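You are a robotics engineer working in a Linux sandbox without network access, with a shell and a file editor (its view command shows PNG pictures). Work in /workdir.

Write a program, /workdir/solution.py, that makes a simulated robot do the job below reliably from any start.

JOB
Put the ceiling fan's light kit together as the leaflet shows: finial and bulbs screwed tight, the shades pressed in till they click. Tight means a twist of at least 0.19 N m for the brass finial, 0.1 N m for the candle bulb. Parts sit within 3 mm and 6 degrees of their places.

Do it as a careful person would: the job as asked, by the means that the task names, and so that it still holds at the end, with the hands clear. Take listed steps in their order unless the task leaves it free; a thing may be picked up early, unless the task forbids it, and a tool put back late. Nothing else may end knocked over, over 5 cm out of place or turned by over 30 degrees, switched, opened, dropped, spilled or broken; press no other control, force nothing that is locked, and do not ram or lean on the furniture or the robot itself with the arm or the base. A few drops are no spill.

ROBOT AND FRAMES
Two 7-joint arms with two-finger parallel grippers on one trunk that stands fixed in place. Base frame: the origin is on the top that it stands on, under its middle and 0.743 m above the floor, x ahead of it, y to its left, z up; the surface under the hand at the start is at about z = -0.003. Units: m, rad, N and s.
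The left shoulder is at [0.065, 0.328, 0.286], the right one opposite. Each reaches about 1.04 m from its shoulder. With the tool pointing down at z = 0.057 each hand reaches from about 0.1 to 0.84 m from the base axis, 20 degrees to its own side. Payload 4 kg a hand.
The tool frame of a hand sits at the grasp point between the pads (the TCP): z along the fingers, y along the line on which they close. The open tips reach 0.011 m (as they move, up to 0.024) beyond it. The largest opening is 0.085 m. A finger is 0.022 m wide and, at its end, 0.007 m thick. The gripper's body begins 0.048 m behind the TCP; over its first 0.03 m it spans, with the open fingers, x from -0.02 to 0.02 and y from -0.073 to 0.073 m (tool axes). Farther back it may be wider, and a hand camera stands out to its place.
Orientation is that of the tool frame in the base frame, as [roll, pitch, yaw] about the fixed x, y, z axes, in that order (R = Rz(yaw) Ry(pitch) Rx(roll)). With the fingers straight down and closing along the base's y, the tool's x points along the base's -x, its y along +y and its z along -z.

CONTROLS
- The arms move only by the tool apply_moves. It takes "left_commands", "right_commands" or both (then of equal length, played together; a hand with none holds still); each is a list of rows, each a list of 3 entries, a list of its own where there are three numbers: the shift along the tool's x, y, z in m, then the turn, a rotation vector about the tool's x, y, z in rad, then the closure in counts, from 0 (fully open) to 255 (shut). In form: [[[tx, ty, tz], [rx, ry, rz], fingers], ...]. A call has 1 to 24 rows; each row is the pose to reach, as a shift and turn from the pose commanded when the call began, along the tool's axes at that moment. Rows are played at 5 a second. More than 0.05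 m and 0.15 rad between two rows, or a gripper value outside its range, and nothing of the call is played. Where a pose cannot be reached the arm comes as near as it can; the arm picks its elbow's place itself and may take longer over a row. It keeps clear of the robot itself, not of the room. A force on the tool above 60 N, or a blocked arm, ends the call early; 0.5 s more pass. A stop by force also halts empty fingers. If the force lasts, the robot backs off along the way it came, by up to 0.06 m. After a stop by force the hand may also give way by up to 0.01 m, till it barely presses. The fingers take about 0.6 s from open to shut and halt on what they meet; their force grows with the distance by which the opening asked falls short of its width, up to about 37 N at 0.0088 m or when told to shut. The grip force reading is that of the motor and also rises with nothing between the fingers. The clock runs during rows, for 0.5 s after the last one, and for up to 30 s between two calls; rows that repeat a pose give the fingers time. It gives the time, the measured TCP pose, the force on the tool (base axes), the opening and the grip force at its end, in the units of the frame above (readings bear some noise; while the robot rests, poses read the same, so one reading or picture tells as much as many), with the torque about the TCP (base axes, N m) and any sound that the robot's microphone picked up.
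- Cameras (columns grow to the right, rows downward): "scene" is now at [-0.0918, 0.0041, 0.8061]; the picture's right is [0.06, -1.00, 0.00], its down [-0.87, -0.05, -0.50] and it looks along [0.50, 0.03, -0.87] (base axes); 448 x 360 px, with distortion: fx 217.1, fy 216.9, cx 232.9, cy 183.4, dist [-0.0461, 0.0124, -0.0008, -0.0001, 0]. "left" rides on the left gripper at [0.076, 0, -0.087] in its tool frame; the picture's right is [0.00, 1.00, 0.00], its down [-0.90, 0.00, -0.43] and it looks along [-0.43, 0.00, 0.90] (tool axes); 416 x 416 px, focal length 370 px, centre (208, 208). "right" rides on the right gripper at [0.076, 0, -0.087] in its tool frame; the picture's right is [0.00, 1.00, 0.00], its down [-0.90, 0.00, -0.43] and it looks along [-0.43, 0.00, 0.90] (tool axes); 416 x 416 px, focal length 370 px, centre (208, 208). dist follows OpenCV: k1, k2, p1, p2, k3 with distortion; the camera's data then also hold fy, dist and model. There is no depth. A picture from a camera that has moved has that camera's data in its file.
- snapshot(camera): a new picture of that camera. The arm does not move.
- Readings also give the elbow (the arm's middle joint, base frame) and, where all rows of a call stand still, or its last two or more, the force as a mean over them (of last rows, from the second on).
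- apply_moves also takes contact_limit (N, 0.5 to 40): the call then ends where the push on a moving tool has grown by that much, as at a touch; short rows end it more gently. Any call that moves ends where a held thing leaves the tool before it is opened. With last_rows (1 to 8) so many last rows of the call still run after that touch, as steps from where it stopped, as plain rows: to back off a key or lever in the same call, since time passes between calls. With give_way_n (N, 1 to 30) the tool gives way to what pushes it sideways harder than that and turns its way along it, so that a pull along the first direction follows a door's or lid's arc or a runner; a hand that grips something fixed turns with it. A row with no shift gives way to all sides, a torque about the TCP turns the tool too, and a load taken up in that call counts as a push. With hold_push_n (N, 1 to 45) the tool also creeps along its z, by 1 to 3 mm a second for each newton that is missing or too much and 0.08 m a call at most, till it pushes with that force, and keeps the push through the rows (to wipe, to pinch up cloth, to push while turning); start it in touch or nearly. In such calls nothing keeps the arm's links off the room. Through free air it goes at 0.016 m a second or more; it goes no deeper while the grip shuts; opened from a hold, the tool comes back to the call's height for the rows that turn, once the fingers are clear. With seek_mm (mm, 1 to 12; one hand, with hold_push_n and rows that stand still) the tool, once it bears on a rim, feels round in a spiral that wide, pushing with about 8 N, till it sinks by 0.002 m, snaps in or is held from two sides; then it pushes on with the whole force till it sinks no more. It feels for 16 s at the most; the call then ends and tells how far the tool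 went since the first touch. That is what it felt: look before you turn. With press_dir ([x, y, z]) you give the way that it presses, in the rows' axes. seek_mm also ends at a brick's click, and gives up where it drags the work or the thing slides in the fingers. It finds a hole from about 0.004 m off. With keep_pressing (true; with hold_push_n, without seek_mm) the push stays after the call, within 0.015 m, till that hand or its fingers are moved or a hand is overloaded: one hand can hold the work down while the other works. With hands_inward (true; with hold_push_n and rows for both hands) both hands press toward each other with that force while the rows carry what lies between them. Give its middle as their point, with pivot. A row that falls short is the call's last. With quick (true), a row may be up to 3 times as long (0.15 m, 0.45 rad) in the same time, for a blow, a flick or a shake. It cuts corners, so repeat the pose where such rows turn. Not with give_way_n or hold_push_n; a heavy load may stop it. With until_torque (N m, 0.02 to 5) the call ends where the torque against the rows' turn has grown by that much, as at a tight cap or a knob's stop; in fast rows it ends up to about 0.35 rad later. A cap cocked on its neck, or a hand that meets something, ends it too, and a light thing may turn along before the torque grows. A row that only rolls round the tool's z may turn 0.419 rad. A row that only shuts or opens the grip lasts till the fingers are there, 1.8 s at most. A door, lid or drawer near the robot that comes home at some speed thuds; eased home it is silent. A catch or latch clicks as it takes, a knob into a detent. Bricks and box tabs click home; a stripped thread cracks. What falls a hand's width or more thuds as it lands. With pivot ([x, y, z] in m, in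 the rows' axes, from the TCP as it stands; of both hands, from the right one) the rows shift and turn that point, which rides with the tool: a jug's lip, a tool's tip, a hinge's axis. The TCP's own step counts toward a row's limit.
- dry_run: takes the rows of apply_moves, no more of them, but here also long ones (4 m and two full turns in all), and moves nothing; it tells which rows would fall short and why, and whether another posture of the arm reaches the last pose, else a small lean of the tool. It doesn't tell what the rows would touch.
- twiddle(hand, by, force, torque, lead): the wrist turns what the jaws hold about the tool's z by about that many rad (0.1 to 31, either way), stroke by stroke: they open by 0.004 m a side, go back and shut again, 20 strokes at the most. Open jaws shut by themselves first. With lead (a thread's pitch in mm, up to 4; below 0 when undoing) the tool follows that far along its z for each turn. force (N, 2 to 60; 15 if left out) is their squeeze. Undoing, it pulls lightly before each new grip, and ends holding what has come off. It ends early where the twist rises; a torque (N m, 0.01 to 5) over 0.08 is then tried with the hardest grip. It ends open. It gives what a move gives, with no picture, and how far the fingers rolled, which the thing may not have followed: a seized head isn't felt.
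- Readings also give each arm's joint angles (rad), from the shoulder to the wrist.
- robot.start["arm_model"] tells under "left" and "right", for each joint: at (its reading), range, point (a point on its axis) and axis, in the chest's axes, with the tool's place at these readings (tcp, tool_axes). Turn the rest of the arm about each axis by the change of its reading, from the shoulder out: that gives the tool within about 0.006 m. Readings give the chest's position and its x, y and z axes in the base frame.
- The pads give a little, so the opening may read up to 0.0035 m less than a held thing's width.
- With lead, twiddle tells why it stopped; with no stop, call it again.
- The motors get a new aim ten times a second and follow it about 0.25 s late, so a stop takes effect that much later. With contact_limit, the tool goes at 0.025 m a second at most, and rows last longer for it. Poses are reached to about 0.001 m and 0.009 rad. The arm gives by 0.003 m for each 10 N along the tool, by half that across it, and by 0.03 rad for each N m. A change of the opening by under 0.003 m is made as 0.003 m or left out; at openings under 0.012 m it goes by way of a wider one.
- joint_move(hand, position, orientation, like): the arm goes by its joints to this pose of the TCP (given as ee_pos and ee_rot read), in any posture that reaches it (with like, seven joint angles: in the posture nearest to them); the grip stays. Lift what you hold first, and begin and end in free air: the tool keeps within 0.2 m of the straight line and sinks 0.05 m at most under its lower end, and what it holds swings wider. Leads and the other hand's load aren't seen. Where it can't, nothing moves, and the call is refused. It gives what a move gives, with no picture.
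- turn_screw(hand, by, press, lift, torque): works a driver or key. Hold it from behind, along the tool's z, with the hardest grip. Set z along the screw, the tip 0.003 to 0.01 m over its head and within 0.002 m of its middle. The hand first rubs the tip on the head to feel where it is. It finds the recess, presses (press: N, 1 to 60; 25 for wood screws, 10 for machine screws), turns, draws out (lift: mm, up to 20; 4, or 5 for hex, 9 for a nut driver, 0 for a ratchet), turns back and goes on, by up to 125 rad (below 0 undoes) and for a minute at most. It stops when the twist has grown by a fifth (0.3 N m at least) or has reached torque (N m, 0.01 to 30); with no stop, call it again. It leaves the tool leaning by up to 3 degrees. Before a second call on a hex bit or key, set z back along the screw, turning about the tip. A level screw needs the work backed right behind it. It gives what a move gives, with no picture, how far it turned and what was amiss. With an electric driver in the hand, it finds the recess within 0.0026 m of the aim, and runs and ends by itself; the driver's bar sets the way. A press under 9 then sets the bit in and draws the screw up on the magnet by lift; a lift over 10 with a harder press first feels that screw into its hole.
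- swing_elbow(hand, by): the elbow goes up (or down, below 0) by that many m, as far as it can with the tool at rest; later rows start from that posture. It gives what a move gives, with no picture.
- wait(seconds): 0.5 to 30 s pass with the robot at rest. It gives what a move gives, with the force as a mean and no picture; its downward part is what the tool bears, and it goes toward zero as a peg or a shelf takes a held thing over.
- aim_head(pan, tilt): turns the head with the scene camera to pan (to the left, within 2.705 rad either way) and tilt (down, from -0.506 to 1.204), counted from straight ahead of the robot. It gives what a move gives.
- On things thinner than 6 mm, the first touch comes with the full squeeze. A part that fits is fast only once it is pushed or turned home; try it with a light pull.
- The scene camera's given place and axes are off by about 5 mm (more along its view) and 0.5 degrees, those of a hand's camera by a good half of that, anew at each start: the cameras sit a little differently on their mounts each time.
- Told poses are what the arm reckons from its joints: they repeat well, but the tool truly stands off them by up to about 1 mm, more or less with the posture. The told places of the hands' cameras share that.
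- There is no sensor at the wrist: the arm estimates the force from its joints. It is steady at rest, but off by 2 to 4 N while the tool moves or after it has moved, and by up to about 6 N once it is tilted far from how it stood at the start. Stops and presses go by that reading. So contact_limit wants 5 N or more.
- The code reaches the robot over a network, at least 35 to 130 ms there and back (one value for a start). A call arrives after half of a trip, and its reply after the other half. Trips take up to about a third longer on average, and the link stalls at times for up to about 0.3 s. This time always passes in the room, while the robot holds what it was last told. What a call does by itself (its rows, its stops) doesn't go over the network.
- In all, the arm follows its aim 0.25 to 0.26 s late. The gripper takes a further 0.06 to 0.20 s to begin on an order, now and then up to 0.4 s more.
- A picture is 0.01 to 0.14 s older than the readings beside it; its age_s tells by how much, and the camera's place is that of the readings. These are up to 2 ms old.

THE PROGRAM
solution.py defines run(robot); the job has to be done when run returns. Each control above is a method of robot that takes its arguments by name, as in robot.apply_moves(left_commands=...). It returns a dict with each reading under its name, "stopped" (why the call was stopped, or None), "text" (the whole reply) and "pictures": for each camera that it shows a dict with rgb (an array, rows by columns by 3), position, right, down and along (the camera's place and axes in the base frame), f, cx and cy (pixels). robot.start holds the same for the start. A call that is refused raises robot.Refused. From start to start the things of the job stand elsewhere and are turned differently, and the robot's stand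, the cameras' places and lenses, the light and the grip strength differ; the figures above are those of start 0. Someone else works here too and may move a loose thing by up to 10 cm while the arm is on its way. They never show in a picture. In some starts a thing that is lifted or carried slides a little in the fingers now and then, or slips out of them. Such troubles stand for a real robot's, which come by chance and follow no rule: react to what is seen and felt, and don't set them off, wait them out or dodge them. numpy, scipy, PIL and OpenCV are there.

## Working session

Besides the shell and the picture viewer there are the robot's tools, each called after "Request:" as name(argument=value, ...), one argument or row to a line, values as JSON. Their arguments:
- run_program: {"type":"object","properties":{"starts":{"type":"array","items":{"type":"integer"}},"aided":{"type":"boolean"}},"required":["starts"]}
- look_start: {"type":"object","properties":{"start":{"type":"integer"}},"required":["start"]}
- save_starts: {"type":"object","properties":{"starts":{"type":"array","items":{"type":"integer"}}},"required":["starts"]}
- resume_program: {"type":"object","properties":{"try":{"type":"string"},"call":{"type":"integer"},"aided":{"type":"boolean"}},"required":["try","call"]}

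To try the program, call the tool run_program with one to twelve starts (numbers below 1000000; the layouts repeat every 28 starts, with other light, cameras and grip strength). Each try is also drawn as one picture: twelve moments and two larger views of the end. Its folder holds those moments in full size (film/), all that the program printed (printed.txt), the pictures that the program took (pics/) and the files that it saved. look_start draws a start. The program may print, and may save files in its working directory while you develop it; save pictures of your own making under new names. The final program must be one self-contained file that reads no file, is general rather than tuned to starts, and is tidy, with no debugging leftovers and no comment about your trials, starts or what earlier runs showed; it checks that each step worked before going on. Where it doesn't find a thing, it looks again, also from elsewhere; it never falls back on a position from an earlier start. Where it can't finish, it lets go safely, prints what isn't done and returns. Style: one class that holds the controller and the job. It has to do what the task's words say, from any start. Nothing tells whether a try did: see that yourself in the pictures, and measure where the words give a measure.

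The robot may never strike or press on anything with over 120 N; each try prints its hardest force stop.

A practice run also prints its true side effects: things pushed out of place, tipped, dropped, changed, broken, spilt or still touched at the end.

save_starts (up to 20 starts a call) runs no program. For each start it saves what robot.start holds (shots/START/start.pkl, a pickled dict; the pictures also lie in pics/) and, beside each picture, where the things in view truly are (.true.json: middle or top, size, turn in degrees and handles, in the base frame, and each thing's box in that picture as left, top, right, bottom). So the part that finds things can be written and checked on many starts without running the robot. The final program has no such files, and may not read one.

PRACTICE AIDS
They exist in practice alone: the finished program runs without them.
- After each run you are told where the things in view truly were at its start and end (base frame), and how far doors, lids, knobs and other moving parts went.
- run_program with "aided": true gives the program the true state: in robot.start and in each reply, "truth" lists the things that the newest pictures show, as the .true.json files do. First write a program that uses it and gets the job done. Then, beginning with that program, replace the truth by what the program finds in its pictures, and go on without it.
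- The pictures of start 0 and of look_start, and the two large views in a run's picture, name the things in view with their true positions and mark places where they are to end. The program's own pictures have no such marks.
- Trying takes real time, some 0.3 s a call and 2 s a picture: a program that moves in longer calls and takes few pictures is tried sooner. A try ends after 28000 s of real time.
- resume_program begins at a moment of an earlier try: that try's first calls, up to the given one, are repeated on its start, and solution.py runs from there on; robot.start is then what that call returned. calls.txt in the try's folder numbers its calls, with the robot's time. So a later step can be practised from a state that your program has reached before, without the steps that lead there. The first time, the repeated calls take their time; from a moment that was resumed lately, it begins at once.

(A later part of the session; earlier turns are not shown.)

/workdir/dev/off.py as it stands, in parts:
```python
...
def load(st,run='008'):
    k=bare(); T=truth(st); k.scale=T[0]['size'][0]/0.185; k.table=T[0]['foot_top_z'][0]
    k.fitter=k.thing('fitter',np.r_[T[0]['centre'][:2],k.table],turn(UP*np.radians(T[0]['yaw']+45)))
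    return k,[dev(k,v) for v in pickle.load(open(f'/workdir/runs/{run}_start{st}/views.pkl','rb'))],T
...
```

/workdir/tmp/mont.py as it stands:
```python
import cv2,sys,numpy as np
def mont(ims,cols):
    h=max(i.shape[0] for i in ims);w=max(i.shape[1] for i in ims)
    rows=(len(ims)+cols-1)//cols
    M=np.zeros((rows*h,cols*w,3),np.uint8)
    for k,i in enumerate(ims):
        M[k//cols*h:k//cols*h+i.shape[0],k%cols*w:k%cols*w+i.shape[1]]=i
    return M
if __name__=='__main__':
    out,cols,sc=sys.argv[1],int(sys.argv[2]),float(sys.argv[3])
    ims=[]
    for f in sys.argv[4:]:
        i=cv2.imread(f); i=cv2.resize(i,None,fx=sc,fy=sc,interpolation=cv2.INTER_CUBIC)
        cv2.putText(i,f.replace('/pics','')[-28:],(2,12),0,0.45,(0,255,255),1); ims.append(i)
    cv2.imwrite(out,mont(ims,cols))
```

View /workdir/tmp/v.png

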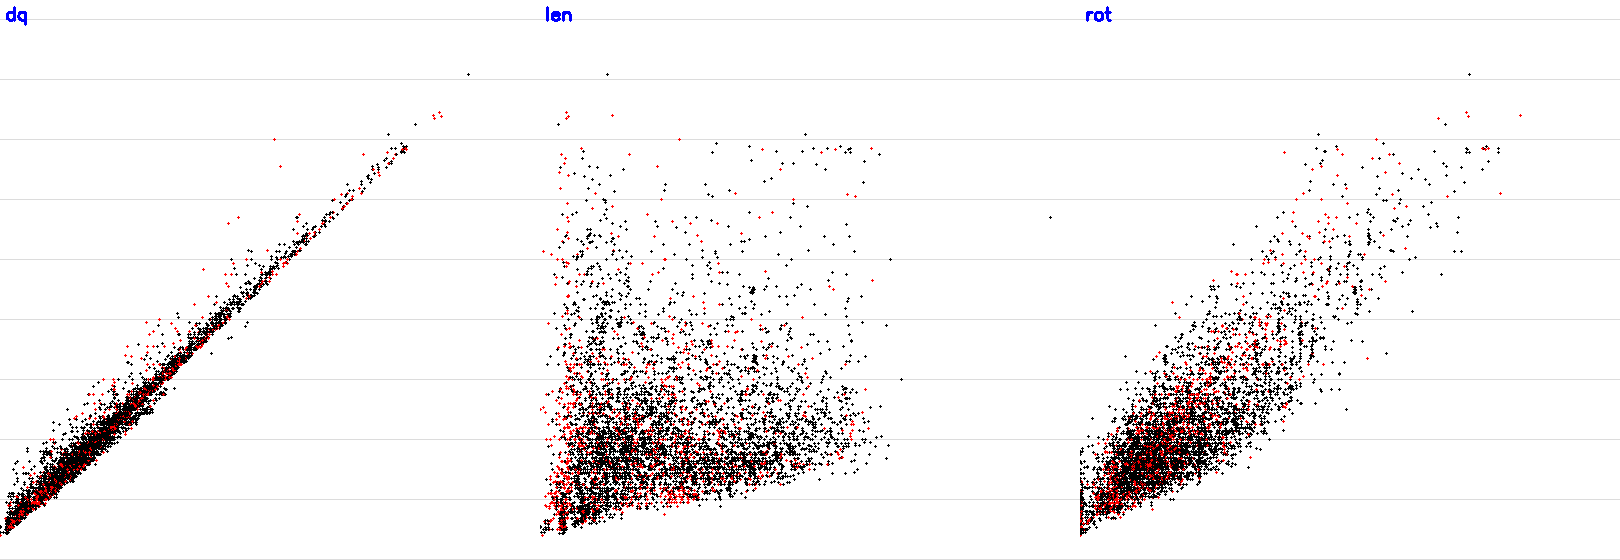

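```bash
cd /workdir && cat > tmp/legs4.py <<'EOF'
exec(open('/workdir/dev/off.py').read())
from scipy.optimize import least_squares
G=pickle.load(open('tmp/G.pkl','rb')); G=[l for l in G if l['dc']==0]
D=np.array([l['d'] for l in G]); dt=np.array([l['dt'] for l in G]); Ln=np.array([l['len'] for l in G])
f=lambda x:x[0]+np.maximum((D*x[1:8]).max(1),Ln*x[8])-dt
x=least_squares(f,[0.6]+[2.9]*7+[3],loss='cauchy',f_scale=0.1).x; r=-f(x); print(x,len(G))
print(np.histogram(r,[-5,-1,-.5,-.25,0,.25,.5,.75,1,1.5,2,3,9]))
for l,e in sorted(zip(G,r),key=lambda t:-t[1])[:45]:
    print('+%.1f'%e,l['run'][1:3]+':'+l['run'][9:],'#%d'%l['n'],l['h'][0],'w%.0f'%(l['w']*1e3),'sink %.0f line %.0f tilt %.1f/%.1f oth %.0f mast %.0f low %.0f'%(l['sinks']*1e3,l['line']*1e3,l['tilt'],l['tiltend'],l['other_gap']*1e3,l['mast']*1e3,l['low']*1e3),' '.join('%.1f'%x for x in l['a']),'|',' '.join('%.1f'%x for x in l['b']))
EOF
python3 tmp/legs4.py
```

```text
[0.8173 2.5932 2.5674 2.5618 2.5499 2.9024 2.8569 2.8909 3.7405] 5874
(array([   0,    2,   35, 2686, 2255,  625,  162,   53,   37,   10,    6,    3]), array([-5.  , -1.  , -0.5 , -0.25,  0.  ,  0.25,  0.5 ,  0.75,  1.  ,  1.5 ,  2.  ,  3.  ,  9.  ]))
+4.4 53:179 #337 r w31 sink 0 line 70 tilt 1.5/1.5 oth 158 mast 84 low 60 1.3 0.7 0.0 1.7 0.3 1.0 -2.5 | 1.2 0.7 -0.0 1.9 1.9 0.9 0.6
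+3.3 52:54 #185 r w26 sink 0 line 10 tilt 1.6/1.6 oth 162 mast 67 low 57 1.3 0.7 0.0 1.8 0.7 1.0 -2.5 | 0.9 0.6 -0.0 2.0 1.6 0.8 0.6
+3.0 54:281 #367 l w32 sink 0 line 71 tilt 1.5/1.5 oth 180 mast 83 low 57 1.3 0.6 0.0 2.0 0.3 0.7 -2.1 | 1.3 0.7 0.0 2.0 1.5 1.3 0.4
+2.9 52:48 #362 r w32 sink 0 line 109 tilt 1.9/1.9 oth 173 mast 69 low 31 1.1 0.8 -0.1 1.5 -0.2 0.4 2.5 | 1.3 1.0 -0.0 2.0 -1.4 -1.6 -0.2
+2.4 53:26 #326 r w32 sink 30 line 48 tilt 2.1/2.1 oth 260 mast 138 low 128 0.8 0.9 0.1 1.0 0.9 1.0 -1.2 | 1.1 0.8 -0.0 1.8 1.2 1.5 0.5
+2.3 53:54 #298 r w32 sink 28 line 39 tilt 1.7/1.7 oth 260 mast 139 low 130 0.5 0.8 0.0 1.0 0.3 1.4 -1.8 | 1.1 0.8 -0.0 1.9 1.2 1.5 0.4
+2.2 52:55 #283 r w32 sink 9 line 144 tilt 1.4/1.4 oth 78 mast 88 low 53 1.2 0.9 -0.0 1.4 0.3 1.2 0.6 | 1.3 0.6 -0.0 1.5 -1.1 -0.2 0.2
+2.1 53:166 #460 l w32 sink 6 line 33 tilt 1.6/1.6 oth 175 mast 141 low 184 0.8 0.9 -0.1 0.9 0.7 0.7 -0.7 | 1.1 0.7 0.0 1.4 0.8 1.3 1.1
+2.0 54:281 #469 r w85 sink 0 line 6 tilt 0.1/0.1 oth 43 mast 108 low 106 0.9 0.3 -0.0 2.4 1.9 0.1 0.5 | 1.2 0.3 -0.0 2.2 0.8 0.0 1.9
+1.9 49:20 #332 r w31 sink 13 line 96 tilt 1.5/1.5 oth 87 mast 53 low 44 1.4 0.7 0.0 1.6 -0.0 0.6 -0.5 | 1.2 0.7 -0.0 2.0 1.4 1.4 0.5
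+1.9 49:43 #263 r w29 sink 0 line 9 tilt 1.4/1.4 oth 244 mast 155 low 54 0.7 1.0 -0.0 1.2 0.7 0.7 -1.4 | 1.0 0.7 -0.0 1.5 1.4 0.7 0.3
+1.9 54:285 #197 l w31 sink 0 line 60 tilt 1.5/1.5 oth 258 mast 157 low 61 0.9 0.7 -0.0 1.9 -0.5 1.0 -0.5 | 0.9 0.7 0.0 1.5 0.9 1.5 -2.2
+1.8 52:55 #352 l w33 sink 2 line 98 tilt 1.1/1.1 oth 240 mast 173 low 60 0.9 0.7 0.0 2.0 0.3 1.1 -0.3 | 0.8 0.3 0.0 1.5 0.1 0.4 0.7
+1.8 54:288 #500 l w32 sink 8 line 72 tilt 1.5/1.5 oth 89 mast 70 low 49 1.0 1.0 -0.1 1.1 -0.4 1.3 2.2 | 1.3 0.8 0.0 1.4 0.8 1.6 0.8
+1.7 54:283 #356 l w31 sink 0 line 74 tilt 1.2/1.2 oth 254 mast 149 low 63 1.0 0.5 0.0 2.0 -0.1 0.7 2.4 | 0.9 0.1 0.0 1.9 0.9 -0.1 1.3
+1.6 52:48 #289 r w31 sink 0 line 29 tilt 1.5/1.5 oth 145 mast 63 low 57 1.3 0.7 0.0 1.8 0.4 1.1 0.5 | 0.9 0.7 -0.0 1.6 1.3 0.9 -2.1
+1.6 53:110 #336 r w32 sink 25 line 41 tilt 1.5/1.5 oth 275 mast 169 low 128 0.5 0.9 0.0 0.9 0.3 1.2 -1.2 | 1.0 0.8 -0.0 1.6 1.0 1.5 0.7
+1.5 54:281 #135 l w27 sink 2 line 50 tilt 2.0/2.0 oth 475 mast 301 low 122 0.3 1.0 -0.1 0.8 -1.0 1.2 1.1 | -0.2 0.9 0.0 1.6 -0.9 1.5 -0.6
+1.5 49:22 #245 r w32 sink 0 line 29 tilt 1.2/1.2 oth 233 mast 164 low 59 0.8 0.6 0.0 1.9 -1.0 0.5 -1.2 | 1.0 0.5 0.0 1.7 -0.7 0.0 -0.2
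+1.5 49:43 #660 l w72 sink 18 line 43 tilt 0.7/0.7 oth 491 mast 284 low 53 0.1 1.1 -0.0 0.7 -0.4 1.1 2.5 | 0.4 1.0 -0.0 1.1 0.6 1.3 1.0
+1.5 49:43 #636 l w72 sink 14 line 26 tilt 0.4/0.4 oth 471 mast 275 low 49 -0.0 1.3 -0.2 0.6 0.6 0.6 1.9 | 0.5 1.2 0.0 0.8 0.8 1.1 1.5
+1.4 49:23 #354 l w30 sink 2 line 37 tilt 1.5/1.5 oth 214 mast 104 low 57 1.2 0.7 -0.0 2.1 0.4 1.1 0.2 | 1.1 0.7 0.0 1.6 1.0 0.9 -2.0
+1.4 49:18 #237 l w29 sink 0 line 30 tilt 1.5/1.5 oth 231 mast 120 low 61 1.1 0.6 0.0 2.0 0.6 0.7 -2.0 | 1.1 0.7 0.0 1.9 1.1 1.4 0.5
+1.4 53:179 #599 r w85 sink 0 line 41 tilt 1.1/1.1 oth 31 mast 72 low 201 1.3 0.6 -0.0 1.6 -2.1 -1.0 -2.0 | 1.0 0.3 -0.0 1.5 -1.4 -1.2 -2.8
+1.4 54:284 #360 l w29 sink 0 line 28 tilt 0.7/0.7 oth 289 mast 179 low 171 1.0 0.3 0.1 2.2 0.7 -0.1 1.5 | 0.5 0.6 0.0 2.0 1.4 -0.8 0.6
+1.4 52:68 #226 l w45 sink 0 line 26 tilt 0.3/0.1 oth -51 mast 223 low 145 0.8 0.9 1.4 1.6 -0.9 1.4 -1.6 | -0.6 -0.1 0.0 1.5 0.0 1.6 -1.6
+1.4 52:55 #353 l w33 sink 0 line 49 tilt 0.9/0.9 oth 192 mast 172 low 367 0.8 0.3 -0.0 1.5 0.2 0.4 0.7 | 1.0 0.4 -0.0 1.7 -1.0 -0.4 0.7
+1.4 54:283 #680 l w7 sink 0 line 9 tilt 1.0/1.0 oth 441 mast 264 low 117 0.2 1.0 0.1 0.9 -0.2 0.7 -2.5 | 0.5 0.9 0.1 1.0 0.1 0.8 -0.7
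+1.3 53:179 #627 l w7 sink 0 line 9 tilt 0.9/0.9 oth 444 mast 266 low 115 0.2 1.0 0.0 0.8 -0.2 0.7 -2.4 | 0.5 0.9 0.0 1.0 0.2 0.9 -0.8
+1.3 53:166 #550 l w85 sink 0 line 26 tilt 0.1/0.1 oth 40 mast 134 low 240 1.2 0.4 -0.0 1.9 1.2 0.7 1.3 | 0.7 0.1 -0.0 1.9 0.9 0.8 1.6
+1.3 54:289 #297 r w85 sink 0 line 5 tilt 1.0/1.0 oth 51 mast 283 low 141 0.4 0.9 0.0 1.2 -0.9 1.3 0.2 | 0.2 0.7 -0.0 1.5 -0.9 1.2 -1.0
+1.3 54:284 #292 l w30 sink 0 line 31 tilt 1.5/1.5 oth 152 mast 98 low 68 1.2 0.7 -0.0 1.8 0.3 1.2 0.2 | 1.2 0.6 0.0 1.6 1.1 1.1 -2.1
+1.3 53:54 #145 r w26 sink 0 line 139 tilt 1.8/1.8 oth 109 mast 131 low 57 1.1 0.6 -0.0 1.8 0.2 0.9 0.4 | 1.1 0.2 -0.0 1.6 -0.3 -0.3 1.0
+1.3 54:289 #295 r w85 sink 0 line 8 tilt 0.3/0.3 oth 53 mast 284 low 143 0.2 0.6 0.0 1.5 -0.7 1.1 0.1 | 0.4 0.9 -0.0 1.2 -0.9 1.3 0.2
+1.3 53:38 #270 l w33 sink 0 line 51 tilt 1.5/1.5 oth 273 mast 148 low 62 1.0 0.5 0.0 2.0 0.2 0.7 -2.3 | 1.0 0.8 0.0 1.9 1.0 1.6 0.4
+1.3 52:68 #599 r w85 sink 0 line 9 tilt 0.0/0.0 oth 54 mast 289 low 177 0.3 0.8 -0.0 1.5 -1.3 1.1 0.3 | 0.2 0.6 -0.0 1.4 -1.1 1.4 0.0
+1.2 54:281 #459 l w32 sink 0 line 27 tilt 1.4/1.4 oth 384 mast 226 low 37 0.7 0.7 -0.0 1.8 -0.4 1.0 1.6 | -0.2 0.5 0.0 2.3 -1.2 1.2 -0.3
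+1.2 54:285 #430 l w31 sink 0 line 11 tilt 1.5/1.5 oth 224 mast 148 low 62 1.1 0.8 -0.0 1.5 -0.1 1.3 -0.2 | 0.2 0.8 0.0 1.5 -0.8 1.6 2.4
+1.2 49:42 #331 r w44 sink 0 line 6 tilt 0.1/0.1 oth 205 mast 229 low 402 -0.7 -0.1 -0.1 1.5 -0.0 1.6 1.9 | -0.4 0.0 -0.1 1.4 -0.1 1.6 1.8
+1.2 49:43 #404 r w85 sink 0 line 60 tilt 0.3/0.3 oth 471 mast 234 low 294 -0.5 -0.1 0.0 1.5 0.0 1.6 0.1 | 0.3 0.4 0.0 1.4 -0.3 1.3 0.3
+1.2 49:23 #582 l w19 sink 0 line 136 tilt 0.5/0.5 oth 546 mast 315 low 79 -0.3 1.1 0.0 1.2 1.7 -0.9 -1.8 | 0.1 0.9 0.0 1.1 0.3 0.5 -0.9
+1.2 54:288 #369 l w85 sink 0 line 42 tilt 0.1/0.1 oth 46 mast 248 low 236 0.6 1.0 0.0 0.4 -0.1 1.8 -0.6 | 0.0 0.4 0.0 1.0 -0.0 1.7 -0.6
+1.2 53:222 #618 l w85 sink 0 line 48 tilt 0.4/0.4 oth 72 mast 322 low 224 0.0 0.8 -0.0 1.4 2.0 -1.6 0.1 | -0.1 0.6 -0.0 1.5 1.5 -0.8 0.1
+1.2 52:68 #577 l w5 sink 0 line 7 tilt 0.8/0.8 oth 555 mast 324 low 117 0.1 1.1 -0.0 0.6 0.2 1.1 2.0 | 0.0 0.9 -0.0 0.6 -0.1 1.0 0.9
+1.1 53:194 #85 l w85 sink 0 line 16 tilt 1.0/1.0 oth 85 mast 68 low 184 1.1 0.7 -0.0 2.0 1.3 1.9 1.4 | 1.3 0.9 -0.0 2.2 1.8 1.9 2.0
```

```bash
cd /workdir && ls && cat src/a_head.py src/b_arm.py
```

```text
__pycache__
bak
dev
pics
runs
shots
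solution.py
src
start0
tmp
"""Puts a ceiling fan's light kit together: cover, finial, four bulbs, four shades.

Every part is a solid of revolution, and is found by matching its outline to the edges in
the hands' pictures. One hand fetches a part and sets it in while the other watches. Then
one hand holds the fitter while the other screws, or a hand presses till the click.
"""
import contextlib
import itertools
from types import SimpleNamespace as Record

import cv2
import numpy as np
from scipy.sparse.csgraph import dijkstra
from scipy.spatial.distance import cdist
from scipy.spatial.transform import Rotation

HANDS = ('left', 'right')
OTHER = {'left': 'right', 'right': 'left'}
UP = np.array([0.0, 0.0, 1.0])
DOWN_AXES = np.array([[0.0, 1, 0], [1, 0, 0], [0, 0, -1]])
NO_BALLS = np.zeros((0, 4))

# Sections as (radius, height) in mm for a kit of scale 1, from below outward, up and inward.
SECTION = {name: np.array(points) / 1000 for name, points in {
    'hub': [(0, 0), (66.1, 0), (66.1, 6.9), (51.7, 12), (51.7, 37.5), (44.4, 47.7), (4, 47.7), (4, 83.7),
            (0, 83.7)],
    'cup': [(0, 39), (26.2, 39), (26.2, 53.7), (23.9, 53.7), (22.2, 50.8), (22.2, 41), (10.8, 41),
            (10.8, 63.7), (5.9, 63.7), (5.9, 48), (0, 48)],
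    'cover': [(5, 0), (35.9, 0), (35.9, 2.9), (33, 6), (16.9, 11), (16.9, 21.7), (5.2, 21.7), (5.2, 0)],
    'finial': [(0, 13), (4.6, 13), (4.6, 0), (12.9, 0), (12.9, 21.3), (11.7, 26.9), (8.3, 31.9),
               (3.9, 34.9), (0, 34.9)],
    'bulb': [(0, 0), (5.4, 0), (5.4, 14.9), (8.8, 14.9), (14, 26.8), (15.6, 37), (16, 47.9), (15.3, 59.7),
             (10.8, 74.9), (3.7, 85.8), (0, 85.8)],
    'shade': [(18, 0), (21.2, 0), (21.2, 15.4), (28, 24.3), (33.9, 34.6), (36.9, 62.3), (43.4, 83.8),
              (39.6, 83.8), (34.5, 62), (31, 34), (17.8, 15), (17.8, 0)],
    'holder': [(6, 0), (13.5, 0), (13.5, 16.4), (6.1, 16.4), (6.1, 0)],
    'column': [(0, 0), (47, 0), (47, 170), (70, 230), (70, 330), (0, 330)],
    'mast': [(0, 0), (62, 0), (62, 25), (45, 30), (45, 250), (20, 900), (0, 900)],
}.items()}
CUP_CIRCLE = 0.0942
SHADE_MOUTH = 0.0396
HOLDERS = np.array([(x, y, 0.0057) for x in (-0.0365, 0.0365) for y in (-0.0605, 0.015)])
# The leaflet on its stand and the bulbs' board: the corners of the face, and the section across x.
FACE = {'leaflet': np.array([(-0.21, 0, 0.003), (0.21, 0, 0.003), (0.21, -0.148, 0.26), (-0.21, -0.148, 0.26)]),
        'board': np.array([(-1, -1, 1), (1, -1, 1), (1, 1, 1), (-1, 1, 1)]) * (0.08, 0.125, 0.006)}
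PRISM = {'leaflet': np.array([(0, 0), (-0.152, 0.265), (-0.195, 0), (0, 0)]),
         'board': np.array([(-1, -1), (1, -1), (1, 1), (-1, 1), (-1, -1)]) * (0.125, 0.006)}

# The leaflet's steps: each kind of part with its seats, the stud (None) or the cups.
SEATS = {'cover': [None], 'finial': [None], 'bulb': range(4), 'shade': range(4)}
# How high over the fitter's foot a part's lower end is: where it first may touch, on the
# seat's rim, dropped in, and home.
RISE = {'cover': Record(top=0.0837, rim=0.056, dropped=0.0477, home=0.0477),
        'finial': Record(top=0.0837, rim=0.0837, dropped=0.0788, home=0.0694),
        'bulb': Record(top=0.0637, rim=0.0637, dropped=0.0554, home=0.049),
        'shade': Record(top=0.135, rim=0.052, dropped=0.0432, home=0.0422)}
THREAD = {'finial': 0.0015, 'bulb': 0.0025}
# Ways to grip a part: where the pads meet it (radius, heights), how thick it is there, how these faces
# flare off its axis, how much wider the fingers come, and by how many degrees the hand leans.
LEANS = (0, 20, 35, 45, 55, 65, 75, 90, 105, 120, 135, 150)
GRIPS = {'cover': [Record(out=0, ups=[0.0175], width=0.0338, flare=0, slack=0.009, leans=(0, 15, 30, 45))],
         'finial': [Record(out=0, ups=[0.014], width=0.0258, flare=0, slack=0.006, leans=LEANS),
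                    Record(out=0, ups=[0.0175], width=0.0349, flare=np.pi / 2, slack=0.007, leans=[0])],
         'bulb': [Record(out=0, ups=[0.048, 0.04, 0.056], width=0.032, flare=0, slack=0.005, leans=LEANS)],
         'shade': [Record(out=0.0383, ups=[0.073], width=0.004, flare=0.245, slack=0.016, leans=range(-60, 61, 15)),
                   Record(out=0, ups=[0.052], width=0.073, flare=0, slack=0.008, leans=LEANS[4:])]}
# Places on a pad: across it, and back from the finger's tip.
PAD_SPOTS = np.array([(0, 0.005), (0, 0.0065), (0, 0.008), (0, 0.011), (0, 0.015), (0.003, 0.008),
                      (-0.003, 0.008), (0.0045, 0.0065), (-0.0045, 0.0065), (0.006, 0.005), (-0.006, 0.005)])

# How far a first guess may be off along and about a thing's own axes, in m and rad.
SPREAD = {'fitter': [0.01, 0.01, 0.001, 0, 0, 0.1], 'leaflet': [0.02, 0.02, 0.002, 0, 0, 0.1],
          'board': [0.01, 0.01, 0.001, 0, 0, 0.05], 'cover': [0.005, 0.005, 0.004, 0.05, 0.05, 0],
          'finial': [0.004, 0.004, 0.004, 0.2, 0.2, 0], 'bulb': [0.005, 0.005, 0.005, 0.2, 0.2, 0],
          'shade': [0.005, 0.005, 0.004, 0.1, 0.1, 0]}
# How far from a thing's middle its colour is taken, and the ranges of its share of blue and its lightness.
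COLOUR = {'fitter': (0.025, (0, 0.66), (35, 255)), 'leaflet': (0.08, (0.55, 1), (35, 255)),
          'board': (0.06, (0, 1), (0, 170)), 'cover': (0.022, (0, 0.6), (35, 255)),
          'finial': (0.008, (0, 0.6), (35, 255)), 'bulb': (0.007, (0.7, 1), (130, 255)),
          'shade': (0.02, (0, 0.5), (35, 255))}
# The share of an outline that must lie on edges: for a fit to need no bettering, for a thing
# to count as found, and for one to count as still there.
SURE, SEEN, FAINT = 0.62, 0.45, 0.35
# Where each hand first looks over the work place, and at which slopes.
AHEAD = (0.5, 0, 0)
SURVEY = {'left': [(AHEAD, 1.25), ((0.5, -0.15, 0.1), 1.05)], 'right': [(AHEAD, 1.25), ((0.5, 0.15, 0.1), 1.05)]}
# With y counted the way that the leaflet faces: where to look for parts, and where the ground that these
# looks show begins, is well in view, and ends.
SEARCH_SPOTS = np.array([(0.2, 0.2), (0.8, 0.2), (0.5, 0.05), (0.82, 0.38), (0.8, -0.1), (0.2, -0.1),
                         (0.42, 0.35), (0, 0.16), (0, -0.16)])
SEEN_GROUND = (-0.36, -0.28, 0.55, 0.7)

OPEN = 0.085  # the hand's largest opening
PADS = 48  # so many of a hand's balls stand for the fingers' ends
KNUCKLE = (0.019, 0.041)  # where a finger meets a shade's rim: out from the pad, back from the tip
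ROOM = 0.025  # clearance that an arm keeps on its way
ALOFT = 0.27  # height that an arm keeps over ground that it has not seen
CEILING = 0.65  # height under which detours stay
BACK = 0.06  # distance from which a hand comes straight in, and to which it draws back
CARRY = 0.165  # height at which a part's lower end is brought over the fitter
TOUCH = 7  # push that counts as a touch, N
HARDEST = 44  # push at which a shade that has not clicked is left off, N
TIGHT = 0.45  # torque read at the wrist at which a thread is tight, N m
STROKE = 5.0  # turn of the wrist between two grips, rad
CRAMPED = -25  # worth under which a way to take a part leaves the fingers too little room
ROLL = 0.015  # how far a lying bulb may roll by itself
TUCKED = np.array([0, -0.75, 0, 2.2, 0, 1.35, 0])  # a folded arm, which swings round in little room
JOINT_WEIGHTS = np.array([1, 1, 1, 0.7, 0.35, 0.4, 0.15])  # how much each joint's turn moves the hand
CAMERA_AT = np.array([0.076, 0, -0.087])
CAMERA_AXES = np.array([[0, -0.9026, -0.4305], [1, 0, 0], [0, -0.4305, 0.9026]])


def unit(v):
    return v / (np.linalg.norm(v, axis=-1, keepdims=True) + 1e-12)


def turn(vector):
    return Rotation.from_rotvec(vector).as_matrix()


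def rotation_vector(matrix):
    return Rotation.from_matrix(matrix).as_rotvec()


def level(angle):
    return np.stack([np.cos(angle), np.sin(angle), np.zeros_like(angle, float)], -1)


def frame(z, x):
    """Axes with the given z, and with x as near to the given one as can be."""
    z = unit(z)
    x = unit(x - z * (z @ x))
    return np.column_stack([x, np.cross(z, x), z])


def around(count):
    return np.arange(count) * 2 * np.pi / count


def spins(count):
    return turn(np.outer(around(count), UP))


def righting(axis):
    """The shortest turn that sets an axis upright."""
    return turn(unit(np.cross(axis, UP)) * np.arccos(np.clip(axis[2], -1, 1)))


def tilts(axis):
    """Turns that raise an axis a little, lower it, and set it end for end."""
    return np.outer([0.4, -0.4, np.pi], unit(np.cross(axis, UP)))


def beyond(polygon, x, y):
    """How far points lie outside a polygon; below zero inside. A side at x = 0 may be left out."""
    (x0, y0), (dx, dy) = polygon[:-1].T[..., None], np.diff(polygon, axis=0).T[..., None]
    x, y = x - x0, y - y0
    share = np.clip((x * dx + y * dy) / (dx * dx + dy * dy), 0, 1)
    crossings = np.sum(((y < 0) != (y < dy)) & ((x * dy < y * dx) == (dy > 0)), 0)
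    return np.sqrt(np.min((x - share * dx) ** 2 + (y - share * dy) ** 2, 0)) * (1 - 2 * (crossings % 2))


def apart(balls, others):
    """How far each ball (x, y, z, radius) keeps clear of the other balls."""
    batches = np.array_split(balls.reshape(-1, 4), 1 + balls.size // 4000)
    gap = np.concatenate([(cdist(batch[:, :3], others[:, :3]) - others[:, 3]).min(1) for batch in batches])
    return gap.reshape(balls.shape[:-1]) - balls[..., 3]


def tip_reach(width):
    """How far the finger tips reach beyond the TCP at this opening."""
    return np.sqrt(0.0571 ** 2 - (width / 2 - 0.0054) ** 2) - 0.0324


def hand_balls(width):
    """Balls (x, y, z, radius in the tool frame) that stand for a hand; the pads come first."""
    tip, half = tip_reach(width), width / 2
    balls = [(x, side * (half + 0.0035), tip - z, 0.0035) for side in (-1, 1)
             for x in (-0.008, 0, 0.008) for z in (0.003, 0.011, 0.019, 0.027, 0.035)]
    balls += [(x, side * (half + 0.01), tip - z, 0.0035) for side in (-1, 1)
              for x in (-0.005, 0, 0.005) for z in (0.009, 0.016, 0.023)]
    for side in (-1, 1):
        balls += [(0, side * (half + 0.011), tip - 0.036, 0.011),
                  (0, side * (half + 0.018), tip - 0.052, 0.017),
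                  (0, side * (0.04 + width / 6), -0.068, 0.022)]
    return np.array(balls + [(0, 0, -0.076, 0.028), (0, 0, -0.11, 0.045), (0, 0, -0.16, 0.047),
                             (0.076, 0, -0.095, 0.033), (0.055, 0, -0.13, 0.03)])


class LightKit:
    """The controller and the job. A step that goes wrong raises RuntimeError and is tried anew."""

    def __init__(self, robot):
        self.robot, self.now = robot, robot.start
        self.arms = {hand: self.stretched_arm(hand) for hand in HANDS}
        self.closure = {hand: 0 for hand in HANDS}
        self.held = {hand: None for hand in HANDS}
        self.claimed = {hand: NO_BALLS for hand in HANDS}
        self.trail = {hand: [] for hand in HANDS}
        self.mount = {hand: np.zeros(6) for hand in HANDS}
        self.scale, self.table, self.floor = 1.0, 0.0, ALOFT
        self.facing = 1  # whether the leaflet faces along y or against it
        self.fixed = [self.thing('mast', np.zeros(3), np.eye(3))]
        self.fixed += [self.thing('column', arm.base * [1, 1, 0], np.eye(3)) for arm in self.arms.values()]
        self.fitter, self.leaflet, self.loose, self.mounted, self.done = None, None, [], {}, set()
        self.hints = []  # where things were last seen before they went missing
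        self.phantoms = []  # where a closer look did not bear a thing out
        self.foiled = []  # where, and from which side, the fingers did not get round a part
        self.clicked, self.settled = False, False
        self.tries, self.vain_searches = 0, 0
        self.random = np.random.default_rng(0)

    # ------------------------------------------------------------------ readings and moves

    def call(self, control, **arguments):
        """Runs a control, keeps its readings and listens for a click; tells why it was stopped, if it was."""
        self.now = getattr(self.robot, control)(**arguments)
        self.clicked |= any(word in str(self.now.get('heard')) for word in ('snap', 'click'))
        return self.now['stopped']

    def pose(self, hand):
        return np.array(self.now[hand + '_ee_pos']), Rotation.from_euler('xyz', self.now[hand + '_ee_rot']).as_matrix()

    def joints(self, hand):
        return np.array(self.now[hand + '_joint angles'])

    def opening(self, hand):
        return self.now[hand + '_gripper_width']

    def play(self, hand, shifts, twists, **limits):
        rows = [[shift.tolist(), twist.tolist(), self.closure[hand]] for shift, twist in zip(shifts, twists)]
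        return self.call('apply_moves', **{hand + '_commands': rows}, **limits)

    def grip(self, hand, width):
        closure = int(np.clip(round(255 * (1 - width / OPEN)), 0, 255))
        if closure != self.closure[hand]:
            self.closure[hand] = closure
            self.play(hand, np.zeros((2, 3)), np.zeros((2, 3)))

    def move(self, hand, p, R, step=0.03, **limits):
        """Takes the tool straight to a pose; with limits, tells whether they stopped it."""
        here, axes = self.pose(hand)
        shift, twist = axes.T @ (p - here), rotation_vector(axes.T @ R)
        count = int(np.clip(np.ceil(max(np.linalg.norm(shift) / step, np.linalg.norm(twist) / 0.12)), 1, 24))
        shares = np.arange(1, count + 1)[:, None] / count
        stopped = self.play(hand, shares * shift, shares * twist, **limits)
        self.check_grip(hand)
        if stopped and not limits:
            raise RuntimeError(f'the {hand} arm was stopped: {stopped}')
        return stopped

    def check_grip(self, hand):
        """Tells by the opening that a part is still held; a lost one is later sought near the hand."""
        part = self.held[hand]
        width = part.grip.width * self.scale if part else 0
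        if part and not max(width - 0.011, 0.0015) < self.opening(hand) < width + 0.007:
            self.held[hand] = None
            self.hints.append(self.pose(hand)[0])
            raise RuntimeError(f'the {part.kind} is not between the fingers')

    # ------------------------------------------------------------------ the arms' geometry

    def stretched_arm(self, hand):
        """An arm's joint axes and links with all its joints at zero, when it points straight up."""
        model = {key: np.array(value) for key, value in self.now['arm_model'][hand].items()}
        points = np.vstack([model['point'], model['tcp']])
        R, axes, links = np.eye(3), [], []
        for at, axis, link in zip(model['at'], model['axis'], np.diff(points, axis=0)):
            R = R @ turn(-at * axis)
            axes.append(np.round(R @ axis))
            links.append(R @ link)
        return Record(base=model['point'][0] + self.now['chest position'], axes=np.array(axes),
                      links=np.array(links), tool=R @ model['tool_axes'].T, ranges=model['range'])

    def links(self, hand, q):
        """For each posture, the places of the joints and the TCP, and the tool's axes."""
        arm = self.arms[hand]
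        R, points = np.eye(3), [np.tile(arm.base, (len(q), 1))]
        for angles, axis, link in zip(q.T, arm.axes, arm.links):
            R = R @ turn(np.outer(angles, axis))
            points.append(points[-1] + R @ link)
        return np.stack(points, 1), R @ arm.tool

    def postures(self, hand, p, R):
        """For each pose, the two postures with the elbow up: the wrist bent one way and the other."""
        arm = self.arms[hand]
        neck, upper, fore, wrist = np.add.reduceat(arm.links[:, 2], [0, 1, 3, 5])
        x, y, z = (p - wrist * R[..., 2] - arm.base - neck * UP).T
        elbow = np.arccos(np.clip((x * x + y * y + z * z - upper ** 2 - fore ** 2) / (2 * upper * fore), -1, 1))
        swing = np.arctan2(y, x)
        lean = np.arctan2(np.hypot(x, y), z) - np.arctan2(fore * np.sin(elbow), upper + fore * np.cos(elbow))
        rest = turn(np.outer(-lean - elbow, [0, 1, 0])) @ turn(np.outer(-swing, UP)) @ R @ arm.tool.T
        return arm.axes.sum(1) * np.array([
            np.column_stack([swing, lean, 0 * x, elbow, np.arctan2(way * rest[:, 1, 2], way * rest[:, 0, 2]),
                             way * np.arccos(np.clip(rest[:, 2, 2], -1, 1)),
                             np.arctan2(way * rest[:, 2, 1], -way * rest[:, 2, 0])]) for way in (1, -1)])

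    def leeway(self, hand, q):
        """How far each posture keeps from the joints' ends and from a stretched elbow."""
        low, high = self.arms[hand].ranges.T
        return np.minimum(np.minimum(q - low, high - q).min(-1), q[..., 3] - 0.25)

    def arm_balls(self, hand, q, width, load=None):
        """For each posture, balls that stand for the hand, what it holds and the arm."""
        joints, R = self.links(hand, q)
        local = hand_balls(width)
        for section, p, axes in self.solids(load) if load else []:
            skin = (section[:, :1, None] * level(around(6)) + section[:, 1:, None] * UP).reshape(-1, 3)
            local = np.vstack([local, np.column_stack([p + skin @ axes.T, np.full(len(skin), 0.004)])])
        points, radii = [joints[:, 7:] + np.einsum('nij,bj->nbi', R, local[:, :3])], [local[:, 3]]
        for first, last, shares, sizes in ((1, 3, (0.42, 0.6, 0.8, 1), (0.06, 0.055, 0.07, 0.08)),
                                           (3, 5, (0.25, 0.5, 0.75, 1), (0.065, 0.05, 0.05, 0.065)),
                                           (5, 7, (0.17, 0.33), (0.055, 0.045))):
            points.append(joints[:, [first]] + np.array(shares)[:, None] * (joints[:, [last]] - joints[:, [first]]))
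            radii.append(sizes)
        return np.dstack([np.hstack(points), np.tile(np.concatenate(radii), (len(q), 1))])

    def standing_balls(self, hand, load=None):
        return self.arm_balls(hand, self.joints(hand)[None], self.opening(hand), load)[0]

    def clearance(self, hand, q, width, load=None, alone=False):
        """For each posture, how far each ball keeps from the room, the things and, unless alone, the other arm."""
        balls, joints = self.arm_balls(hand, q, width, load), self.links(hand, q)[0]
        ground = np.interp(self.facing * balls[..., 1], SEEN_GROUND, [ALOFT, self.floor, self.floor, ALOFT])
        gap = np.minimum(self.gaps(balls, self.things()), balls[..., 2] - balls[..., 3] - ground)
        upper_arm = np.linspace(joints[:, 1], joints[:, 3], 6, axis=1)
        gap[:, -1] = np.minimum(gap[:, -1], np.linalg.norm(upper_arm - joints[:, 7:], axis=2).min(1) - 0.135)
        if not alone:
            other = np.vstack([self.standing_balls(OTHER[hand], self.held[OTHER[hand]]), self.claimed[OTHER[hand]]])
            gap = np.minimum(gap, apart(balls, other) - 0.01)
        return gap

    def stances(self, hand, stops, R, width, alone=True, overlap=0.0):
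        """Rates tool axes with which the hand is to pass straight through some stops.

        Gives for each the posture at its first stop, and its merit: 0 at best, and minus
        infinity where it can't be done. The pads may seem to overlap things by that much.
        """
        q = np.array([self.postures(hand, np.broadcast_to(p, (len(R), 3)), R) for p in stops])
        leeway = self.leeway(hand, q).min(0)
        able = (leeway > 0.12) & (np.ptp(q, axis=0).max(-1) < 1.2)
        merit = np.full(able.shape, -np.inf)
        if able.any():
            gap = np.min([self.clearance(hand, at[able], width, alone=alone) for at in q], 0)
            clear = (gap[:, :PADS].min(1) > -overlap) & (gap[:, PADS:].min(1) > 0.001)
            merit[able] = np.where(clear, 100 * (gap[:, PADS + 7:].min(1) - ROOM), -np.inf)
        merit -= 5 * np.maximum(0.5 - leeway, 0) + 10 * np.maximum(0.4 - np.abs(q[..., 5]).min(0), 0)
        merit -= 0.5 * np.linalg.norm((q[0] - self.joints(hand)) * JOINT_WEIGHTS, axis=-1)
        behind_mast = -np.sign(self.arms[hand].base[1]) * self.arms[hand].axes[0, 2] * q[0, ..., 0] > 1.75
        merit -= 20 * behind_mast
        return q[0][merit.argmax(0), np.arange(len(R))], merit.max(0)

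    # ------------------------------------------------------------------ ways through the air

    def route(self, hand, goal, room):
        """Postures through which the arm gets to the goal with that much room to spare, if any."""
        def gaps(q):
            return np.minimum(self.clearance(hand, q, self.opening(hand), self.held[hand]).min(1), room)

        def toll(one, two):
            """What a leg costs extra for staying near things after it has left a tight end."""
            count = 3 + int(np.abs((nodes[one] - nodes[two]) * JOINT_WEIGHTS).sum() / 0.04)
            gap, gain = gaps(np.linspace(nodes[one], nodes[two], count)), 0.002 * np.arange(count)
            wanted = np.minimum(np.minimum(gap[0] + gain, gap[-1] + gain[::-1]), room) - 0.004
            return 200 * max((wanted - gap).max(), 0) if gap.min() > wanted.min() else np.inf

        ends = np.array([self.joints(hand), goal])
        joints, R = self.links(hand, ends)
        vias = [self.postures(hand, joints[:, 7] + lift * UP - back * R[..., 2], R).reshape(-1, 7)
                for lift, back in ((0.05, 0), (0.12, 0), (0.22, 0), (0.03, 0.07), (0.1, 0.1))]
        vias.append(np.linspace(*ends, 150) + self.random.normal(size=(150, 7)) * [0.4, 0.35, 0, 0.35, 0.5, 0.5, 0.7])
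        vias.append(ends * [1, 0, 0, 0, 0, 0, 1] + TUCKED * self.arms[hand].axes.sum(1))
        vias = np.vstack(vias + self.trail[hand][-12:])
        vias = vias[(self.leeway(hand, vias) > 0.1) & (self.links(hand, vias)[0][:, 7, 2] < CEILING)]
        nodes = np.vstack([ends, vias[gaps(vias) > room - 0.004]])
        costs, checked = cdist(nodes * JOINT_WEIGHTS, nodes * JOINT_WEIGHTS) + 0.2, set()
        for _ in range(1200):
            lengths, onward = dijkstra(costs, indices=1, return_predecessors=True)
            if np.isinf(lengths[0]):
                break
            path = [0]
            while path[-1] != 1 and (path[-1], onward[path[-1]]) in checked:
                path.append(onward[path[-1]])
            if path[-1] == 1:
                return list(nodes[path[1:]])
            one, two = path[-1], onward[path[-1]]
            costs[one, two] = costs[two, one] = costs[one, two] + toll(one, two)
            checked |= {(one, two), (two, one)}
        return []

    def swing(self, hand, goal, halvings=3):
        """Moves the joints evenly to a posture, in legs on which the tool goes nearly straight.

        Tells whether it got there: the robot may refuse a leg, or end it in another posture.
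        """
        q = np.linspace(self.joints(hand), goal, 9)
        joints, R = self.links(hand, q)
        tcp = joints[:, 7]
        sinks = min(tcp[0, 2], tcp[-1, 2]) - tcp[:, 2].min()
        strays = np.linalg.norm(tcp - np.linspace(tcp[0], tcp[-1], 9), axis=1).max()
        if not halvings or sinks < 0.035 and strays < 0.15:
            with contextlib.suppress(self.robot.Refused):
                stopped = self.call('joint_move', hand=hand, position=tcp[-1].tolist(), like=goal.tolist(),
                                    orientation=Rotation.from_matrix(R[-1]).as_euler('xyz').tolist())
                self.check_grip(hand)
                if stopped:
                    raise RuntimeError(f'the {hand} arm was stopped: {stopped}')
                return np.abs(self.joints(hand) - goal).max() < 0.5
        return halvings > 0 and self.swing(hand, q[4], halvings - 1) and self.swing(hand, goal, halvings - 1)

    def travel(self, hand, goals, merits=(0.0,)):
        """Goes to the best of the postures to which there is a way, and tells which that is."""
        for room in np.linspace(ROOM, ROOM / 2, 6) if np.isfinite(merits).any() else []:
            choice = int(np.argmax(merits))
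            way = self.route(hand, goals[choice], room)
            self.trail[hand] += way
            if way and all(self.swing(hand, posture) for posture in way):
                return choice
            merits = merits - 8 * np.exp(-4 * np.sum(((goals - goals[choice]) * JOINT_WEIGHTS) ** 2, 1))
        raise RuntimeError(f'there is no clear way for the {hand} arm')

    def park(self, hand):
        """Takes an arm up and out to its own side."""
        arm = self.arms[hand]
        rest = np.array([0.55 * np.sign(arm.base[1]), -0.1, 0, 1.5, 0, 1.6, 0]) * arm.axes.sum(1)
        rest[6] = np.clip(self.joints(hand)[6], -2, 2)
        self.claimed[hand] = NO_BALLS
        if np.abs(self.joints(hand) - rest).max() > 0.2:
            self.travel(hand, rest[None])
```

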